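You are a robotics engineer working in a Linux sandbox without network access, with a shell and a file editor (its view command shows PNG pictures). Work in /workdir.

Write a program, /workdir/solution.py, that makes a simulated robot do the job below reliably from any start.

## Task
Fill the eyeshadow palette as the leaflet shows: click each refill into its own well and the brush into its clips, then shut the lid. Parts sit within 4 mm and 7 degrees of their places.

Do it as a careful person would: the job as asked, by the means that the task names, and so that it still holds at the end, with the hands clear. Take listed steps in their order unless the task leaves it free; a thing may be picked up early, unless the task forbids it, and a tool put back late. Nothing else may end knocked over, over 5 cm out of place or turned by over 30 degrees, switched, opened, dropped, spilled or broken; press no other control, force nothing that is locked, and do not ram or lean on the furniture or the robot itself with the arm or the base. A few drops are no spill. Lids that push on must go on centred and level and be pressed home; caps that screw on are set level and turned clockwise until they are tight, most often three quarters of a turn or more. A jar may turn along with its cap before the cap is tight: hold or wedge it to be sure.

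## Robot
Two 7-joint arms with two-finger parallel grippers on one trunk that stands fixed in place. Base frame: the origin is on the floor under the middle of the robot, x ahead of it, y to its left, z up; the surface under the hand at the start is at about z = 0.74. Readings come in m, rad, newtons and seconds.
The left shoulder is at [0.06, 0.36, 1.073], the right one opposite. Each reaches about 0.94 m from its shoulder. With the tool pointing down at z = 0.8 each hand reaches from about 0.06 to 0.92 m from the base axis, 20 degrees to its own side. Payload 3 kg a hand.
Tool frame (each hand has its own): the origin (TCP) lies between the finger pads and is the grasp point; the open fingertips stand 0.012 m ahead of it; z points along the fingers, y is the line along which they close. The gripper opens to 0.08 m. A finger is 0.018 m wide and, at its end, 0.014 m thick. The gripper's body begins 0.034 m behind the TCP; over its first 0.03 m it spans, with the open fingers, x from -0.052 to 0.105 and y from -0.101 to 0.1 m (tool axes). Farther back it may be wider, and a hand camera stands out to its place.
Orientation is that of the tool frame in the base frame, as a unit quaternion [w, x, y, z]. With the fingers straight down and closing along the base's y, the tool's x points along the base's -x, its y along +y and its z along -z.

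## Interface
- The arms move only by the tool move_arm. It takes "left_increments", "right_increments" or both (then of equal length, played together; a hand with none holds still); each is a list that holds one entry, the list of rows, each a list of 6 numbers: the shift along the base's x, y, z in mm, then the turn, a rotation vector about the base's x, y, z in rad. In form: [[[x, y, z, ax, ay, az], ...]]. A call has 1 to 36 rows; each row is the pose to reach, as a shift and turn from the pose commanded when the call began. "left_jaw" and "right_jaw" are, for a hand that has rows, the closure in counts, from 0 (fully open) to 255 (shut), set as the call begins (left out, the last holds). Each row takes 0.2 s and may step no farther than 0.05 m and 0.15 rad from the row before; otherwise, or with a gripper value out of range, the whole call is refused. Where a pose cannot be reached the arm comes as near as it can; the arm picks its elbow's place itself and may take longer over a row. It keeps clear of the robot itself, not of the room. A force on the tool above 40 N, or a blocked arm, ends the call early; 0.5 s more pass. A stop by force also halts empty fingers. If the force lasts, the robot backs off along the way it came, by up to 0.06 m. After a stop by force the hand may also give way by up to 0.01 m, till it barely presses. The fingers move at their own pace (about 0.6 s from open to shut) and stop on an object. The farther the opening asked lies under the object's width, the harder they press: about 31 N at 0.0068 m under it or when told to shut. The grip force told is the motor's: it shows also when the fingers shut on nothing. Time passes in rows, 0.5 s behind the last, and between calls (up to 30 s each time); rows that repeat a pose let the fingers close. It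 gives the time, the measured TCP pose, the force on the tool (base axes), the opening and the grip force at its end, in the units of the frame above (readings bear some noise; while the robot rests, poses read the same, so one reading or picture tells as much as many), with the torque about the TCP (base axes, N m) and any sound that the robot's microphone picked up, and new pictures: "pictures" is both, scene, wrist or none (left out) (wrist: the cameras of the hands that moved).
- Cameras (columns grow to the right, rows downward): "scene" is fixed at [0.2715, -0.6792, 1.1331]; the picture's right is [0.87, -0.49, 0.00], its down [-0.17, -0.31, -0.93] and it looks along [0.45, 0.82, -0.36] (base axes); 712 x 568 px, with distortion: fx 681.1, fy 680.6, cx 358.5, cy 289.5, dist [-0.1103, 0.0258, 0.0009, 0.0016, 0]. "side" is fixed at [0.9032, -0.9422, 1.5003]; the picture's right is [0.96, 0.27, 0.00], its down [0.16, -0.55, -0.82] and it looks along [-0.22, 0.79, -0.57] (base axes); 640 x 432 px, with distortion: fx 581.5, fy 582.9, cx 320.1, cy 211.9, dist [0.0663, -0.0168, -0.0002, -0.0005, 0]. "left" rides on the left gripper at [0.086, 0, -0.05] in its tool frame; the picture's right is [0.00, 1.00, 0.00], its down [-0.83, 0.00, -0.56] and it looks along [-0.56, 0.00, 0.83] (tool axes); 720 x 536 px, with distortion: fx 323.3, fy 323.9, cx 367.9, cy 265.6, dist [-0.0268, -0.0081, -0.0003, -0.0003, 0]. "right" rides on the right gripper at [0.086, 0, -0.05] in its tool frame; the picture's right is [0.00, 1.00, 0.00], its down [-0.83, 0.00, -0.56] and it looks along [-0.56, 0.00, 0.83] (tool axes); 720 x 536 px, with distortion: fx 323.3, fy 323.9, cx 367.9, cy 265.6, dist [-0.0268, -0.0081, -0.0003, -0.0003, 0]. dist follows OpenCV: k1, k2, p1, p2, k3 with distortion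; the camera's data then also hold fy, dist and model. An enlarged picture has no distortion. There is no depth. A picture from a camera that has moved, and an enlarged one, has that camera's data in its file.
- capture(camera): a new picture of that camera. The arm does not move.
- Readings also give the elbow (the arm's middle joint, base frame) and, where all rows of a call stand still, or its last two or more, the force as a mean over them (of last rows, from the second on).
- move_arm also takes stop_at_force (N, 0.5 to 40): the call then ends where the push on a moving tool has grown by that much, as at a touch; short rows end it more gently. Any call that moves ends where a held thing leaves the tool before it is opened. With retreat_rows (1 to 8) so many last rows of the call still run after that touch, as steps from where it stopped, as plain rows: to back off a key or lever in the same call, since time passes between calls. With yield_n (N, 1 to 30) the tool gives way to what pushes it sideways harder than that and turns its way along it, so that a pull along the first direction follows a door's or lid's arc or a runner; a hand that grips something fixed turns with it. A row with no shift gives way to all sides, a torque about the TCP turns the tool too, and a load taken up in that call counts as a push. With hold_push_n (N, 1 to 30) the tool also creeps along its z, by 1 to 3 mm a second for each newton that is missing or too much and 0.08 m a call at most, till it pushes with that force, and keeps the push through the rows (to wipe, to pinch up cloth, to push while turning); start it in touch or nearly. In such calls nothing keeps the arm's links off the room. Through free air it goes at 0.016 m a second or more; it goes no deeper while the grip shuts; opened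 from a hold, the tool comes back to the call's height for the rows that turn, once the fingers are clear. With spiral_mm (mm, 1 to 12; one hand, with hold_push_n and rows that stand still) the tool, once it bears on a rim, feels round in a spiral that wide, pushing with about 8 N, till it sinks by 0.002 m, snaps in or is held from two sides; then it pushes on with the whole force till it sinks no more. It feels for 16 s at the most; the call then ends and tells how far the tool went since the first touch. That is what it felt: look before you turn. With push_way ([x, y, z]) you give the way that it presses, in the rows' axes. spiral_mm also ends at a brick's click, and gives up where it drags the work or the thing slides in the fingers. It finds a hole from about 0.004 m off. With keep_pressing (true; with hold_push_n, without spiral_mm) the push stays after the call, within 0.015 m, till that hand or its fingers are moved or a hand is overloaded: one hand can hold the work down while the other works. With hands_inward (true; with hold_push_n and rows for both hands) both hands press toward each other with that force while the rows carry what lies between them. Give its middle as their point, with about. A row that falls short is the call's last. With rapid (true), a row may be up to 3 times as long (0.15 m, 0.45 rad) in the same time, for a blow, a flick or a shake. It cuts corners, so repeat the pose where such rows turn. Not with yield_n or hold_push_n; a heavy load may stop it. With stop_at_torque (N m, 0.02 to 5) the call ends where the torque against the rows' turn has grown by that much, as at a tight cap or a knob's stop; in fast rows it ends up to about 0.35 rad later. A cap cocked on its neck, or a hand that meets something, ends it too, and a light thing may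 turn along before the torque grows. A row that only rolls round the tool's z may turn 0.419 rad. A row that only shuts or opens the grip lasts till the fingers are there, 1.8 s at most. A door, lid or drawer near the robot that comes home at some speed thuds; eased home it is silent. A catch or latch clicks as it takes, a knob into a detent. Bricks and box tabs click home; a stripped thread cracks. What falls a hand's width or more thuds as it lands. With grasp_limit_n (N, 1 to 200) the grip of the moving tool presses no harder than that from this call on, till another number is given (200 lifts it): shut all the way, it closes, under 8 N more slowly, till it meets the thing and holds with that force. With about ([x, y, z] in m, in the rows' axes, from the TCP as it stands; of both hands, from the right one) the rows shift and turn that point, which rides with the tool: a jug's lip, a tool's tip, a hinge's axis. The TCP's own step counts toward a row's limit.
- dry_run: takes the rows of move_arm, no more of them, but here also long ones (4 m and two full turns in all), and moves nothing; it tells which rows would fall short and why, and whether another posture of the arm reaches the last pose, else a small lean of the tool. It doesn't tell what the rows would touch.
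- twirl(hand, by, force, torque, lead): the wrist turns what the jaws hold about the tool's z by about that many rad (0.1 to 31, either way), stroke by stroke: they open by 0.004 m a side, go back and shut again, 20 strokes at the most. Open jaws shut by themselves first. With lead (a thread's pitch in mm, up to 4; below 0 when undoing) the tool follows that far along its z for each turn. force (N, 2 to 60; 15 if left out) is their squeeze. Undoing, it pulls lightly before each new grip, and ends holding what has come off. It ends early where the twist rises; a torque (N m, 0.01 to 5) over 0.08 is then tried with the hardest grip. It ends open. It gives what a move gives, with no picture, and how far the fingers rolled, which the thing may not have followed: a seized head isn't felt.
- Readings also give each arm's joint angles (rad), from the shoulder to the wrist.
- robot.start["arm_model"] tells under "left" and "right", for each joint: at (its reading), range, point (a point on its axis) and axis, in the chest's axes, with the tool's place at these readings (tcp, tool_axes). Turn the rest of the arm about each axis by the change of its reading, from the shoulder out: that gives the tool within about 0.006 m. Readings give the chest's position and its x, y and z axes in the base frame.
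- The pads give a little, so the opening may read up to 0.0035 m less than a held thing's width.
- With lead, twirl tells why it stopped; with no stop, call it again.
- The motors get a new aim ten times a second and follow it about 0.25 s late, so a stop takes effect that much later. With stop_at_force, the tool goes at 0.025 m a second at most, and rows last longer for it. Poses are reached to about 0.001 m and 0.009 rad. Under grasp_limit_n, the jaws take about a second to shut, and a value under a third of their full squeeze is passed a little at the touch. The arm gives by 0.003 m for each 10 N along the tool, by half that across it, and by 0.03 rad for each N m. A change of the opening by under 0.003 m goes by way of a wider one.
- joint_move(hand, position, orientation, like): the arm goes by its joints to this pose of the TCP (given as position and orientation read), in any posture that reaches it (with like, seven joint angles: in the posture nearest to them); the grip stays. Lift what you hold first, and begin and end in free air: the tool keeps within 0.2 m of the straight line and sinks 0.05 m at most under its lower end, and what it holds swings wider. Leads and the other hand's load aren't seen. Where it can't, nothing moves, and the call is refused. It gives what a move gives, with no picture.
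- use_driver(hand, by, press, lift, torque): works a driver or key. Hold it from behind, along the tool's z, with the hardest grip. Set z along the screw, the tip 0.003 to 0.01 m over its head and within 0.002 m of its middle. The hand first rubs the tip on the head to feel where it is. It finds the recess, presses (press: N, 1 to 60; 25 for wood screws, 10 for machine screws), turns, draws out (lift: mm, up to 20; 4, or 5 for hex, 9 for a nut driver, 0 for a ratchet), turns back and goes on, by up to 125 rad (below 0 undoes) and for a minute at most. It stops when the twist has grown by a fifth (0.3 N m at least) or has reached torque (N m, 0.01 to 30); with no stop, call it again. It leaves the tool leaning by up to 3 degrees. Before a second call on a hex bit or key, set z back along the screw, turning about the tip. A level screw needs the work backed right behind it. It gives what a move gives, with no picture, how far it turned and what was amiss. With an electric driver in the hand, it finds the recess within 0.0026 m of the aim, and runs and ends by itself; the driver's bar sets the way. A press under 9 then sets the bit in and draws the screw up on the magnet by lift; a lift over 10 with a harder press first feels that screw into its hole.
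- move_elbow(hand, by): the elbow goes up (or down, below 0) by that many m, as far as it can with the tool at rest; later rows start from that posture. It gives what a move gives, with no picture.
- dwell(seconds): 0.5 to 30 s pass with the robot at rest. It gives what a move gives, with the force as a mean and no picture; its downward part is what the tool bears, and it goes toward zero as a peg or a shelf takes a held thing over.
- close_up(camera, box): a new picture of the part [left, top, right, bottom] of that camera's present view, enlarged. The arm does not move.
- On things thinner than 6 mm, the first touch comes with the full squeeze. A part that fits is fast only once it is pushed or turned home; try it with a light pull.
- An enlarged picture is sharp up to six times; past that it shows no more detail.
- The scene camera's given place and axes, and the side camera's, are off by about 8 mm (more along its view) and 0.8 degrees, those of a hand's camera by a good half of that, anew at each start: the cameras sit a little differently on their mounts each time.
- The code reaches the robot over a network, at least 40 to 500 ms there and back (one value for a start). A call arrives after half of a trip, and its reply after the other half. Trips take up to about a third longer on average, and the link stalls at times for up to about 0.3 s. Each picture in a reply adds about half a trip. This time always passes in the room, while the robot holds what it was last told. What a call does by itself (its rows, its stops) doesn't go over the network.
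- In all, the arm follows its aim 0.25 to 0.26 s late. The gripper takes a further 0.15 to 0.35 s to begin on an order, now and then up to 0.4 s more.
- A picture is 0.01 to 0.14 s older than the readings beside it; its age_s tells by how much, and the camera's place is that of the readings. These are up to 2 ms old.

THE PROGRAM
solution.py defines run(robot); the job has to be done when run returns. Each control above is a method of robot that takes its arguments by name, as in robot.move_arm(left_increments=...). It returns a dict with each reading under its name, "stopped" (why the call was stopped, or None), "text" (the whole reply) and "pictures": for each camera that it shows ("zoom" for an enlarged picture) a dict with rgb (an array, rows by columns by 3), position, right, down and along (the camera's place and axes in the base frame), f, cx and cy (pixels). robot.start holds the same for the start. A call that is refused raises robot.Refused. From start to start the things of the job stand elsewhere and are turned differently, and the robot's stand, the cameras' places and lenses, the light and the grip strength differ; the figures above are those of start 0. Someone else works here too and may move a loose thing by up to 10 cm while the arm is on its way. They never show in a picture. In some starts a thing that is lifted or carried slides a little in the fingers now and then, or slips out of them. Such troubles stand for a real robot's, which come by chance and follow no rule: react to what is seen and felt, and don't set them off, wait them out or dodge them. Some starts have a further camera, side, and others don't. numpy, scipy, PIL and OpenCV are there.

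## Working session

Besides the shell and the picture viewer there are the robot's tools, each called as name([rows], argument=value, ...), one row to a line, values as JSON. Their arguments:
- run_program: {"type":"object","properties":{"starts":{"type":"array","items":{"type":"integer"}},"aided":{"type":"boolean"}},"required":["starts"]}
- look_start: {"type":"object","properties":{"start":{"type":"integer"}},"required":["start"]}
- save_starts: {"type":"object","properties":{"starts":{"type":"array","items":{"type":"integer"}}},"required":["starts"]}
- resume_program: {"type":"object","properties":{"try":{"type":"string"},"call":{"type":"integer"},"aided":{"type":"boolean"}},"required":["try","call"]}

Start 0 reads:
t: 0.0
left_position: [0.5679, 0.1538, 1.0139]
left_orientation: [0.0, 0.0, 1.0, 0.0]
left_force: [-0.8, -0.5, 0.4]
left_torque: [-0.02, 0.0, -0.02]
left_grip_width: 0.0801
left_gripper_force: 0.0
left_joint angles: [0.312, 0.065, 0.075, 2.143, -0.005, 0.934, 0.391]
left_elbow: [0.1568, 0.3256, 1.3845]
right_position: [0.5264, -0.3002, 1.0212]
right_orientation: [0.0, 0.0, 1.0, 0.0]
right_force: [-1.2, 0.1, -0.2]
right_torque: [0.0, 0.01, -0.02]
right_grip_width: 0.08
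right_gripper_force: 0.0
right_joint angles: [0.045, -0.171, 0.08, 2.4, 0.017, 0.911, 0.113]
right_elbow: [0.0862, -0.3543, 1.3977]
chest position: [-0.0001, -0.0001, 1.0732]
chest axes: [[1.0, 0.0004, 0.0], [-0.0004, 1.0, 0.0], [0.0, 0.0, 1.0]]
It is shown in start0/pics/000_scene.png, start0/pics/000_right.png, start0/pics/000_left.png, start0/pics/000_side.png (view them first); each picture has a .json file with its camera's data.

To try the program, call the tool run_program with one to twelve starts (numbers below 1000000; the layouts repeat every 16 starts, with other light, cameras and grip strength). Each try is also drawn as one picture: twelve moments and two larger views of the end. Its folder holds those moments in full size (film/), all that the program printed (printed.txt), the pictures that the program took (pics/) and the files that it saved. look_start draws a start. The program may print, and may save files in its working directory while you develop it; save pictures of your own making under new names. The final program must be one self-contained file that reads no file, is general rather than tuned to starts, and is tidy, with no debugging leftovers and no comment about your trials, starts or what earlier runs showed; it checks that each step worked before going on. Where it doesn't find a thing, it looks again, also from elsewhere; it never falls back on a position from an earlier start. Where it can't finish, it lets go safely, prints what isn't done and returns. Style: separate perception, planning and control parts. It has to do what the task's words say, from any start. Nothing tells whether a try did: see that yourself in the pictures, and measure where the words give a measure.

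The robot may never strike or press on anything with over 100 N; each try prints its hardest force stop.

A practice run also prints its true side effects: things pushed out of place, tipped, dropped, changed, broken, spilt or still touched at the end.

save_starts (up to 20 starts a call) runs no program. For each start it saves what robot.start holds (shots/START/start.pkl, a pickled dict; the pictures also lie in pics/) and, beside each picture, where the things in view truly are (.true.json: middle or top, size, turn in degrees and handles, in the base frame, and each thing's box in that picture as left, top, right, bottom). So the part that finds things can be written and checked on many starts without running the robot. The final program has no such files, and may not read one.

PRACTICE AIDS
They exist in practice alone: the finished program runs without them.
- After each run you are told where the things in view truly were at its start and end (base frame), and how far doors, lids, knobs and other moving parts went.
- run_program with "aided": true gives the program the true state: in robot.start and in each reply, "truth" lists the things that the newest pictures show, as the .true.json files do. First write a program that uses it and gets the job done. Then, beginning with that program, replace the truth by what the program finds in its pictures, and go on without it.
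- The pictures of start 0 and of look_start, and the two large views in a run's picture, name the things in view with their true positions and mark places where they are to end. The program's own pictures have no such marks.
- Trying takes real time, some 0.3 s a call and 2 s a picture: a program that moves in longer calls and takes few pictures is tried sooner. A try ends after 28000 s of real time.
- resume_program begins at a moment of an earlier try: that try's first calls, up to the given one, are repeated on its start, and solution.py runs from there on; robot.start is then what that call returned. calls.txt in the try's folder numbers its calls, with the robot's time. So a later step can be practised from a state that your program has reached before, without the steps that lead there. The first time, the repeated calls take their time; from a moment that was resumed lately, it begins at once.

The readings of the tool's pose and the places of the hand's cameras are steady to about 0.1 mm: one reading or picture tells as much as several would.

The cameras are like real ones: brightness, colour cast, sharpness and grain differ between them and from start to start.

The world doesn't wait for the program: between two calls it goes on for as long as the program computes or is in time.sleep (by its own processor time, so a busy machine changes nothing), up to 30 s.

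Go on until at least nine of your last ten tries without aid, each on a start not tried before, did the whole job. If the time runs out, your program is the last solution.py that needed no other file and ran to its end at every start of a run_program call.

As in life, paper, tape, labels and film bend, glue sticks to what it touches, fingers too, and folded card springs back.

```bash
cd /workdir; ls -laR . | head -50; for f in start0/pics/*.json; do echo $f; cat $f; echo; done; nproc; free -g; python3 -V
```

```text
.:
total 16
drwxr-xr-x  4 agent agent 4096 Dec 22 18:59 .
drwxr-xr-x 22 root  root  4096 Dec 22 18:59 ..
drwxr-xr-x  2 agent agent 4096 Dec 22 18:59 pics
drwxr-xr-x  3 agent agent 4096 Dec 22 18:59 start0

./pics:
total 8
drwxr-xr-x 2 agent agent 4096 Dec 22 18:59 .
drwxr-xr-x 4 agent agent 4096 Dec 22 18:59 ..

./start0:
total 12
drwxr-xr-x 3 agent agent 4096 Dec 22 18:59 .
drwxr-xr-x 4 agent agent 4096 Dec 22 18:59 ..
drwxr-xr-x 2 agent agent 4096 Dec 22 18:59 pics

./start0/pics:
total 1720
drwxr-xr-x 2 agent agent   4096 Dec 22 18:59 .
drwxr-xr-x 3 agent agent   4096 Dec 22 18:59 ..
-rw-r--r-- 1 agent agent    277 Jan  1  1970 000_left.json
-rw-r--r-- 1 agent agent 441715 Jan  1  1970 000_left.png
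-rw-r--r-- 1 agent agent    279 Jan  1  1970 000_right.json
-rw-r--r-- 1 agent agent 434825 Jan  1  1970 000_right.png
-rw-r--r-- 1 agent agent    276 Jan  1  1970 000_scene.json
-rw-r--r-- 1 agent agent 497967 Jan  1  1970 000_scene.png
-rw-r--r-- 1 agent agent    274 Jan  1  1970 000_side.json
-rw-r--r-- 1 agent agent 354201 Jan  1  1970 000_side.png
start0/pics/000_left.json
{"position": [0.4814, 0.1542, 1.0646], "right": [-0.001, 1.0, -0.0016], "down": [0.8274, 0.0018, 0.5616], "along": [0.5616, -0.0007, -0.8274], "f": 323.3, "cx": 367.9, "cy": 265.6, "fy": 323.9, "dist": [-0.0268, -0.0081, -0.0003, -0.0003, 0], "model": "radial", "age_s": 0.021}
start0/pics/000_right.json
{"position": [0.4403, -0.3006, 1.0709], "right": [-0.0009, 1.0, -0.0015], "down": [0.8273, 0.0016, 0.5618], "along": [0.5618, -0.0007, -0.8273], "f": 323.3, "cx": 367.9, "cy": 265.6, "fy": 323.9, "dist": [-0.0268, -0.0081, -0.0003, -0.0003, 0], "model": "radial", "age_s": 0.045}
start0/pics/000_scene.json
{"position": [0.2715, -0.6792, 1.1331], "right": [0.8736, -0.4866, 0.0], "down": [-0.1742, -0.3128, -0.9337], "along": [0.4543, 0.8157, -0.358], "f": 681.1, "cx": 358.5, "cy": 289.5, "fy": 680.6, "dist": [-0.1103, 0.0258, 0.0009, 0.0016, 0], "model": "radial", "age_s": 0.087}
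start0/pics/000_side.json
{"position": [0.9032, -0.9422, 1.5003], "right": [0.9629, 0.27, 0.0], "down": [0.1552, -0.5534, -0.8184], "along": [-0.221, 0.788, -0.5747], "f": 581.5, "cx": 320.1, "cy": 211.9, "fy": 582.9, "dist": [0.0663, -0.0168, -0.0002, -0.0005, 0], "model": "radial", "age_s": 0.081}
2
               total        used        free      shared  buff/cache   available
Mem:               3           0           3           0           0           3
Swap:              0           0           0
Python 3.13.15
```

View /workdir/start0/pics/000_scene.png

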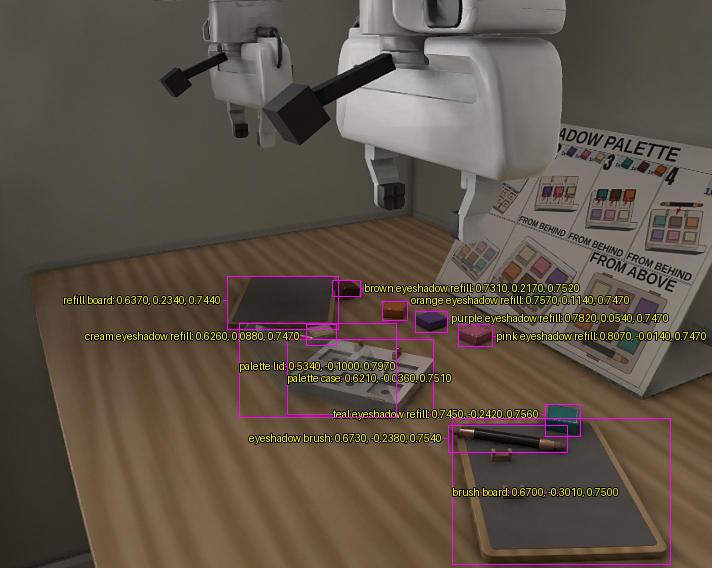

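View /workdir/start0/pics/000_right.png

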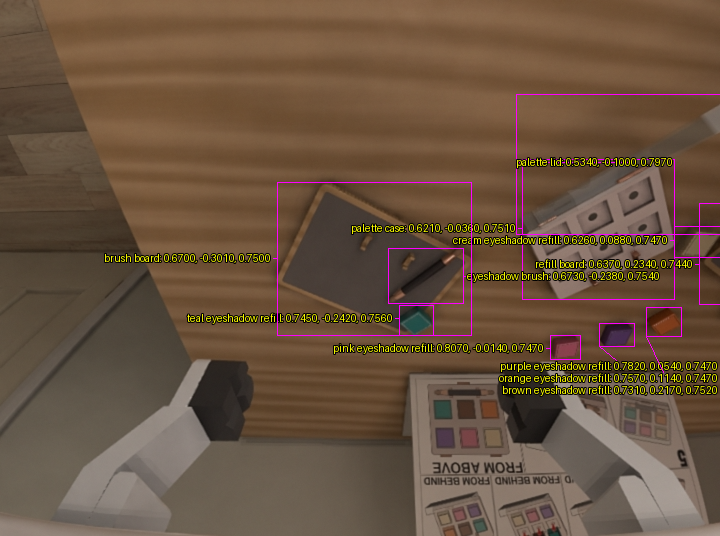

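View /workdir/start0/pics/000_left.png

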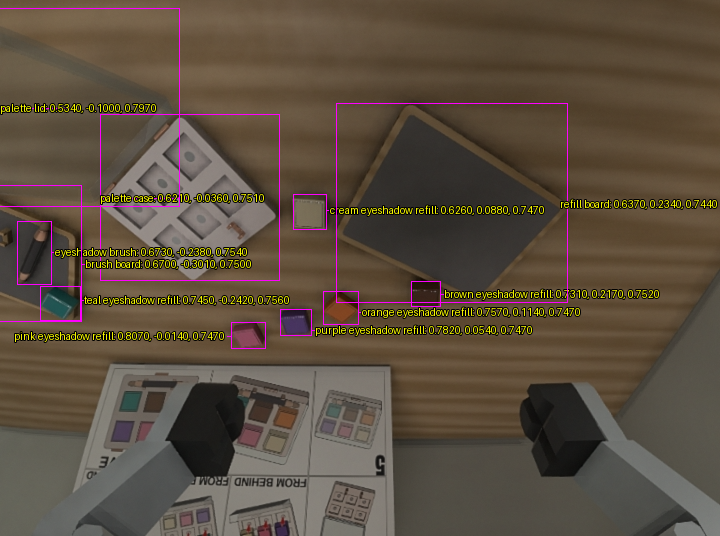

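View /workdir/start0/pics/000_side.png

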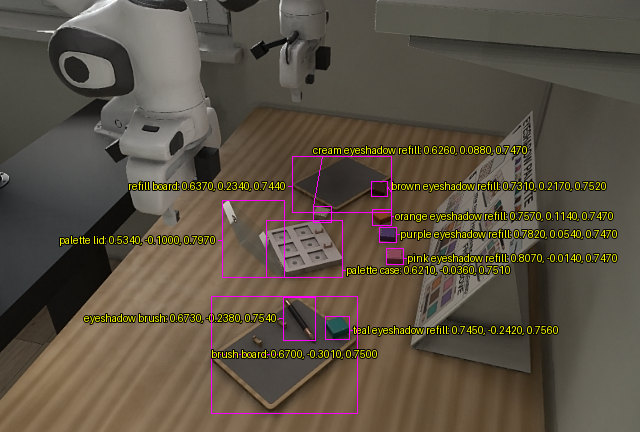

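save_starts(starts=[0,1,2,3,4,5,6,7,8,9,10,11,12,13,14,15])

```text
shots/0: start.pkl, pics/000_scene.true.json, pics/000_right.true.json, pics/000_left.true.json, pics/000_side.true.json
shots/1: start.pkl, pics/000_scene.true.json, pics/000_right.true.json, pics/000_left.true.json, pics/000_side.true.json
shots/2: start.pkl, pics/000_scene.true.json, pics/000_right.true.json, pics/000_left.true.json, pics/000_side.true.json
shots/3: start.pkl, pics/000_scene.true.json, pics/000_right.true.json, pics/000_left.true.json, pics/000_side.true.json
shots/4: start.pkl, pics/000_scene.true.json, pics/000_right.true.json, pics/000_left.true.json, pics/000_side.true.json
shots/5: start.pkl, pics/000_scene.true.json, pics/000_right.true.json, pics/000_left.true.json, pics/000_side.true.json
shots/6: start.pkl, pics/000_scene.true.json, pics/000_right.true.json, pics/000_left.true.json, pics/000_side.true.json
shots/7: start.pkl, pics/000_scene.true.json, pics/000_right.true.json, pics/000_left.true.json, pics/000_side.true.json
shots/8: start.pkl, pics/000_scene.true.json, pics/000_right.true.json, pics/000_left.true.json, pics/000_side.true.json
shots/9: start.pkl, pics/000_scene.true.json, pics/000_right.true.json, pics/000_left.true.json, pics/000_side.true.json
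shots/10: start.pkl, pics/000_scene.true.json, pics/000_right.true.json, pics/000_left.true.json, pics/000_side.true.json
shots/11: start.pkl, pics/000_scene.true.json, pics/000_right.true.json, pics/000_left.true.json, pics/000_side.true.json
shots/12: start.pkl, pics/000_scene.true.json, pics/000_right.true.json, pics/000_left.true.json, pics/000_side.true.json
shots/13: start.pkl, pics/000_scene.true.json, pics/000_right.true.json, pics/000_left.true.json, pics/000_side.true.json
shots/14: start.pkl, pics/000_scene.true.json, pics/000_right.true.json, pics/000_left.true.json, pics/000_side.true.json
shots/15: start.pkl, pics/000_scene.true.json, pics/000_right.true.json, pics/000_left.true.json, pics/000_side.true.json
```

```bash
cd /workdir; ls -R shots/0 shots/1; cat shots/0/pics/000_left.true.json; echo; cat shots/0/pics/000_scene.true.json; python3 -c "
import pickle
s=pickle.load(open('shots/0/start.pkl','rb'))
for k,v in s.items():
    if k=='pictures':
        for c,p in v.items():
            print(c,{a:(b if a!='rgb' else b.shape) for a,b in p.items()})
    else: print(k,repr(v))
"; pip list 2>/dev/null
```

```text
shots/0:
pics
start.pkl

shots/0/pics:
000_left.json
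000_left.png
000_left.true.json
000_right.json
000_right.png
000_right.true.json
000_scene.json
000_scene.png
000_scene.true.json
000_side.json
000_side.png
000_side.true.json

shots/1:
pics
start.pkl

shots/1/pics:
000_left.json
000_left.png
000_left.true.json
000_right.json
000_right.png
000_right.true.json
000_scene.json
000_scene.png
000_scene.true.json
000_side.json
000_side.png
000_side.true.json
{"time_s": 0.0, "things": [{"name": "palette case", "centre": [0.621, -0.036, 0.751], "size": [0.14, 0.12, 0.023], "yaw": 126.0, "tilt": 0, "foot_top_z": [0.74, 0.763], "box": [100, 114, 279, 280]}, {"name": "cream eyeshadow refill", "centre": [0.626, 0.088, 0.747], "size": [0.032, 0.032, 0.014], "yaw": -5.0, "tilt": 0, "foot_top_z": [0.74, 0.754], "box": [293, 194, 326, 229]}, {"name": "pink eyeshadow refill", "centre": [0.807, -0.014, 0.747], "size": [0.032, 0.032, 0.014], "yaw": 12.0, "tilt": 0, "foot_top_z": [0.74, 0.754], "box": [231, 322, 265, 348]}, {"name": "purple eyeshadow refill", "centre": [0.782, 0.054, 0.747], "size": [0.032, 0.032, 0.014], "yaw": -84.0, "tilt": 0, "foot_top_z": [0.74, 0.754], "box": [280, 309, 311, 335]}, {"name": "orange eyeshadow refill", "centre": [0.757, 0.114, 0.747], "size": [0.032, 0.032, 0.014], "yaw": -42.0, "tilt": 0, "foot_top_z": [0.74, 0.754], "box": [323, 291, 358, 324]}, {"name": "brown eyeshadow refill", "centre": [0.731, 0.217, 0.752], "size": [0.032, 0.032, 0.014], "yaw": -86.0, "tilt": 15, "foot_top_z": [0.74, 0.765], "box": [411, 281, 440, 306]}, {"name": "teal eyeshadow refill", "centre": [0.745, -0.242, 0.756], "size": [0.032, 0.032, 0.014], "yaw": -48.0, "tilt": 0, "foot_top_z": [0.749, 0.763], "box": [40, 286, 80, 320]}, {"name": "eyeshadow brush", "centre": [0.673, -0.238, 0.754], "size": [0.116, 0.011, 0.011], "yaw":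 -46.0, "tilt": 11, "foot_top_z": [0.748, 0.761], "box": [17, 221, 51, 284]}, {"name": "refill board", "centre": [0.637, 0.234, 0.744], "size": [0.2, 0.15, 0.009], "yaw": -119.0, "tilt": 0, "foot_top_z": [0.74, 0.749], "box": [336, 103, 567, 302]}, {"name": "palette lid", "centre": [0.534, -0.1, 0.797], "handles": [[0.509, -0.118, 0.85]], "moves": "turns", "axis": [0.59, -0.81, 0.0], "pivot": [0.571, -0.072, 0.754], "now": 125.0, "shut_open": [0.0, 125.0], "box": [-25, 8, 179, 206]}, {"name": "brush board", "centre": [0.67, -0.301, 0.75], "size": [0.2, 0.15, 0.02], "yaw": -119.0, "tilt": 0, "foot_top_z": [0.74, 0.76], "box": [-25, 185, 81, 321]}]}
{"time_s": 0.0, "things": [{"name": "palette case", "centre": [0.621, -0.036, 0.751], "size": [0.14, 0.12, 0.023], "yaw": 126.0, "tilt": 0, "foot_top_z": [0.74, 0.763], "box": [287, 339, 433, 414]}, {"name": "cream eyeshadow refill", "centre": [0.626, 0.088, 0.747], "size": [0.032, 0.032, 0.014], "yaw": -5.0, "tilt": 0, "foot_top_z": [0.74, 0.754], "box": [306, 324, 336, 345]}, {"name": "pink eyeshadow refill", "centre": [0.807, -0.014, 0.747], "size": [0.032, 0.032, 0.014], "yaw": 12.0, "tilt": 0, "foot_top_z": [0.74, 0.754], "box": [458, 324, 492, 346]}, {"name": "purple eyeshadow refill", "centre": [0.782, 0.054, 0.747], "size": [0.032, 0.032, 0.014], "yaw": -84.0, "tilt": 0, "foot_top_z": [0.74, 0.754], "box": [415, 311, 447, 332]}, {"name": "orange eyeshadow refill", "centre": [0.757, 0.114, 0.747], "size": [0.032, 0.032, 0.014], "yaw": -42.0, "tilt": 0, "foot_top_z": [0.74, 0.754], "box": [382, 301, 407, 320]}, {"name": "brown eyeshadow refill", "centre": [0.731, 0.217, 0.752], "size": [0.032, 0.032, 0.014], "yaw": -86.0, "tilt": 15, "foot_top_z": [0.74, 0.765], "box": [332, 280, 360, 296]}, {"name": "teal eyeshadow refill",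 "centre": [0.745, -0.242, 0.756], "size": [0.032, 0.032, 0.014], "yaw": -48.0, "tilt": 0, "foot_top_z": [0.749, 0.763], "box": [545, 404, 580, 436]}, {"name": "eyeshadow brush", "centre": [0.673, -0.238, 0.754], "size": [0.116, 0.011, 0.011], "yaw": -46.0, "tilt": 11, "foot_top_z": [0.748, 0.761], "box": [448, 425, 567, 452]}, {"name": "refill board", "centre": [0.637, 0.234, 0.744], "size": [0.2, 0.15, 0.009], "yaw": -119.0, "tilt": 0, "foot_top_z": [0.74, 0.749], "box": [227, 276, 338, 329]}, {"name": "palette lid", "centre": [0.534, -0.1, 0.797], "handles": [[0.509, -0.118, 0.85]], "moves": "turns", "axis": [0.59, -0.81, 0.0], "pivot": [0.571, -0.072, 0.754], "now": 125.0, "shut_open": [0.0, 125.0], "box": [239, 323, 396, 417]}, {"name": "brush board", "centre": [0.67, -0.301, 0.75], "size": [0.2, 0.15, 0.02], "yaw": -119.0, "tilt": 0, "foot_top_z": [0.74, 0.76], "box": [452, 418, 670, 564]}]}stopped None
text 't: 0.0\nleft_position: [0.5679, 0.1538, 1.0139]\nleft_orientation: [0.0, 0.0, 1.0, 0.0]\nleft_force: [-0.8, -0.5, 0.4]\nleft_torque: [-0.02, 0.0, -0.02]\nleft_grip_width: 0.0801\nleft_gripper_force: 0.0\nleft_joint angles: [0.312, 0.065, 0.075, 2.143, -0.005, 0.934, 0.391]\nleft_elbow: [0.1568, 0.3256, 1.3845]\nright_position: [0.5264, -0.3002, 1.0212]\nright_orientation: [0.0, 0.0, 1.0, 0.0]\nright_force: [-1.2, 0.1, -0.2]\nright_torque: [0.0, 0.01, -0.02]\nright_grip_width: 0.08\nright_gripper_force: 0.0\nright_joint angles: [0.045, -0.171, 0.08, 2.4, 0.017, 0.911, 0.113]\nright_elbow: [0.0862, -0.3543, 1.3977]\nchest position: [-0.0001, -0.0001, 1.0732]\nchest axes: [[1.0, 0.0004, 0.0], [-0.0004, 1.0, 0.0], [0.0, 0.0, 1.0]]'
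t 0.0
left_position [0.5679, 0.1538, 1.0139]
left_orientation [0.0, 0.0, 1.0, 0.0]
left_force [-0.8, -0.5, 0.4]
left_torque [-0.02, 0.0, -0.02]
left_grip_width 0.0801
left_gripper_force 0.0
left_joint angles [0.312, 0.065, 0.075, 2.143, -0.005, 0.934, 0.391]
left_elbow [0.1568, 0.3256, 1.3845]
right_position [0.5264, -0.3002, 1.0212]
right_orientation [0.0, 0.0, 1.0, 0.0]
right_force [-1.2, 0.1, -0.2]
right_torque [0.0, 0.01, -0.02]
right_grip_width 0.08
right_gripper_force 0.0
right_joint angles [0.045, -0.171, 0.08, 2.4, 0.017, 0.911, 0.113]
right_elbow [0.0862, -0.3543, 1.3977]
chest position [-0.0001, -0.0001, 1.0732]
chest axes [[1.0, 0.0004, 0.0], [-0.0004, 1.0, 0.0], [0.0, 0.0, 1.0]]
scene {'position': array([ 0.2715, -0.6792,  1.1331]), 'right': array([ 0.8736, -0.4866,  0.    ]), 'down': array([-0.1742, -0.3128, -0.9337]), 'along': array([ 0.4543,  0.8157, -0.358 ]), 'f': 681.1, 'cx': 358.5, 'cy': 289.5, 'fy': 680.6, 'dist': array([-0.1103,  0.0258,  0.0009,  0.0016,  0.    ]), 'model': 'radial', 'age_s': 0.087, 'rgb': (568, 712, 3)}
right {'position': array([ 0.4403, -0.3006,  1.0709]), 'right': array([-9.0e-04,  1.0e+00, -1.5e-03]), 'down': array([0.8273, 0.0016, 0.5618]), 'along': array([ 5.618e-01, -7.000e-04, -8.273e-01]), 'f': 323.3, 'cx': 367.9, 'cy': 265.6, 'fy': 323.9, 'dist': array([-0.0268, -0.0081, -0.0003, -0.0003,  0.    ]), 'model': 'radial', 'age_s': 0.045, 'rgb': (536, 720, 3)}
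left {'position': array([0.4814, 0.1542, 1.0646]), 'right': array([-0.001 ,  1.    , -0.0016]), 'down': array([0.8274, 0.0018, 0.5616]), 'along': array([ 5.616e-01, -7.000e-04, -8.274e-01]), 'f': 323.3, 'cx': 367.9, 'cy': 265.6, 'fy': 323.9, 'dist': array([-0.0268, -0.0081, -0.0003, -0.0003,  0.    ]), 'model': 'radial', 'age_s': 0.021, 'rgb': (536, 720, 3)}
side {'position': array([ 0.9032, -0.9422,  1.5003]), 'right': array([0.9629, 0.27  , 0.    ]), 'down': array([ 0.1552, -0.5534, -0.8184]), 'along': array([-0.221 ,  0.788 , -0.5747]), 'f': 581.5, 'cx': 320.1, 'cy': 211.9, 'fy': 582.9, 'dist': array([ 0.0663, -0.0168, -0.0002, -0.0005,  0.    ]), 'model': 'radial', 'age_s': 0.081, 'rgb': (432, 640, 3)}
arm_model {'left': {'at': [0.31206, 0.06423, 0.0747, 2.14361, -0.00593, 0.93393, 0.3906], 'range': [[-2.86234, 2.86234], [-1.72788, 1.72788], [-2.86234, 2.86234], [0.10472, 3.03687], [-2.86234, 2.86234], [-0.57596, 3.12414], [-3.64774, 2.07694]], 'point': [[0.06, 0.36, 0.0], [0.06, 0.36, 0.0], [0.0793, 0.3538, 0.3153], [0.1556, 0.3227, 0.3101], [0.4866, 0.1871, 0.148], [0.4866, 0.1871, 0.148], [0.568, 0.1536, 0.041]], 'axis': [[0.0, 0.0, -1.0], [0.307, 0.9517, 0.0], [-0.0611, 0.0197, -0.9979], [0.3771, 0.9262, -0.0048], [-0.7435, 0.3058, 0.5948], [0.3804, 0.9248, 0.0], [0.0, 0.0, 1.0]], 'slides': [False, False, False, False, False, False, False], 'tcp': [0.568, 0.1536, -0.059], 'tool_axes': [[-1.0, -0.0004, 0.0], [-0.0004, 1.0, 0.0], [0.0, 0.0, -1.0]]}, 'right': {'at': [0.04503, -0.17052, 0.08081, 2.40053, 0.01728, 0.91089, 0.11362], 'range': [[-2.86234, 2.86234], [-1.72788, 1.72788], [-2.86234, 2.86234], [0.10472, 3.03687], [-2.86234, 2.86234], [-0.57596, 3.12414], [-3.64774, 2.07694]], 'point': [[0.06, -0.36, 0.0], [0.06, -0.36, 0.0], [0.0064, -0.3624, 0.3114], [0.0871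, -0.3521, 0.3254], [0.4386, -0.3104, 0.1552], [0.4386, -0.3104, 0.1552], [0.526, -0.3004, 0.0482]], 'axis': [[0.0, 0.0, 1.0], [-0.045, 0.999, 0.0], [-0.1695, -0.0076, 0.9855], [-0.1243, 0.9922, -0.0137], [0.785, 0.0899, -0.613], [-0.1137, 0.9935, 0.0], [0.0001, 0.0, -1.0]], 'slides': [False, False, False, False, False, False, False], 'tcp': [0.5261, -0.3004, -0.0518], 'tool_axes': [[-1.0, -0.0004, -0.0001], [-0.0004, 1.0, 0.0], [0.0001, 0.0, -1.0]]}}
```

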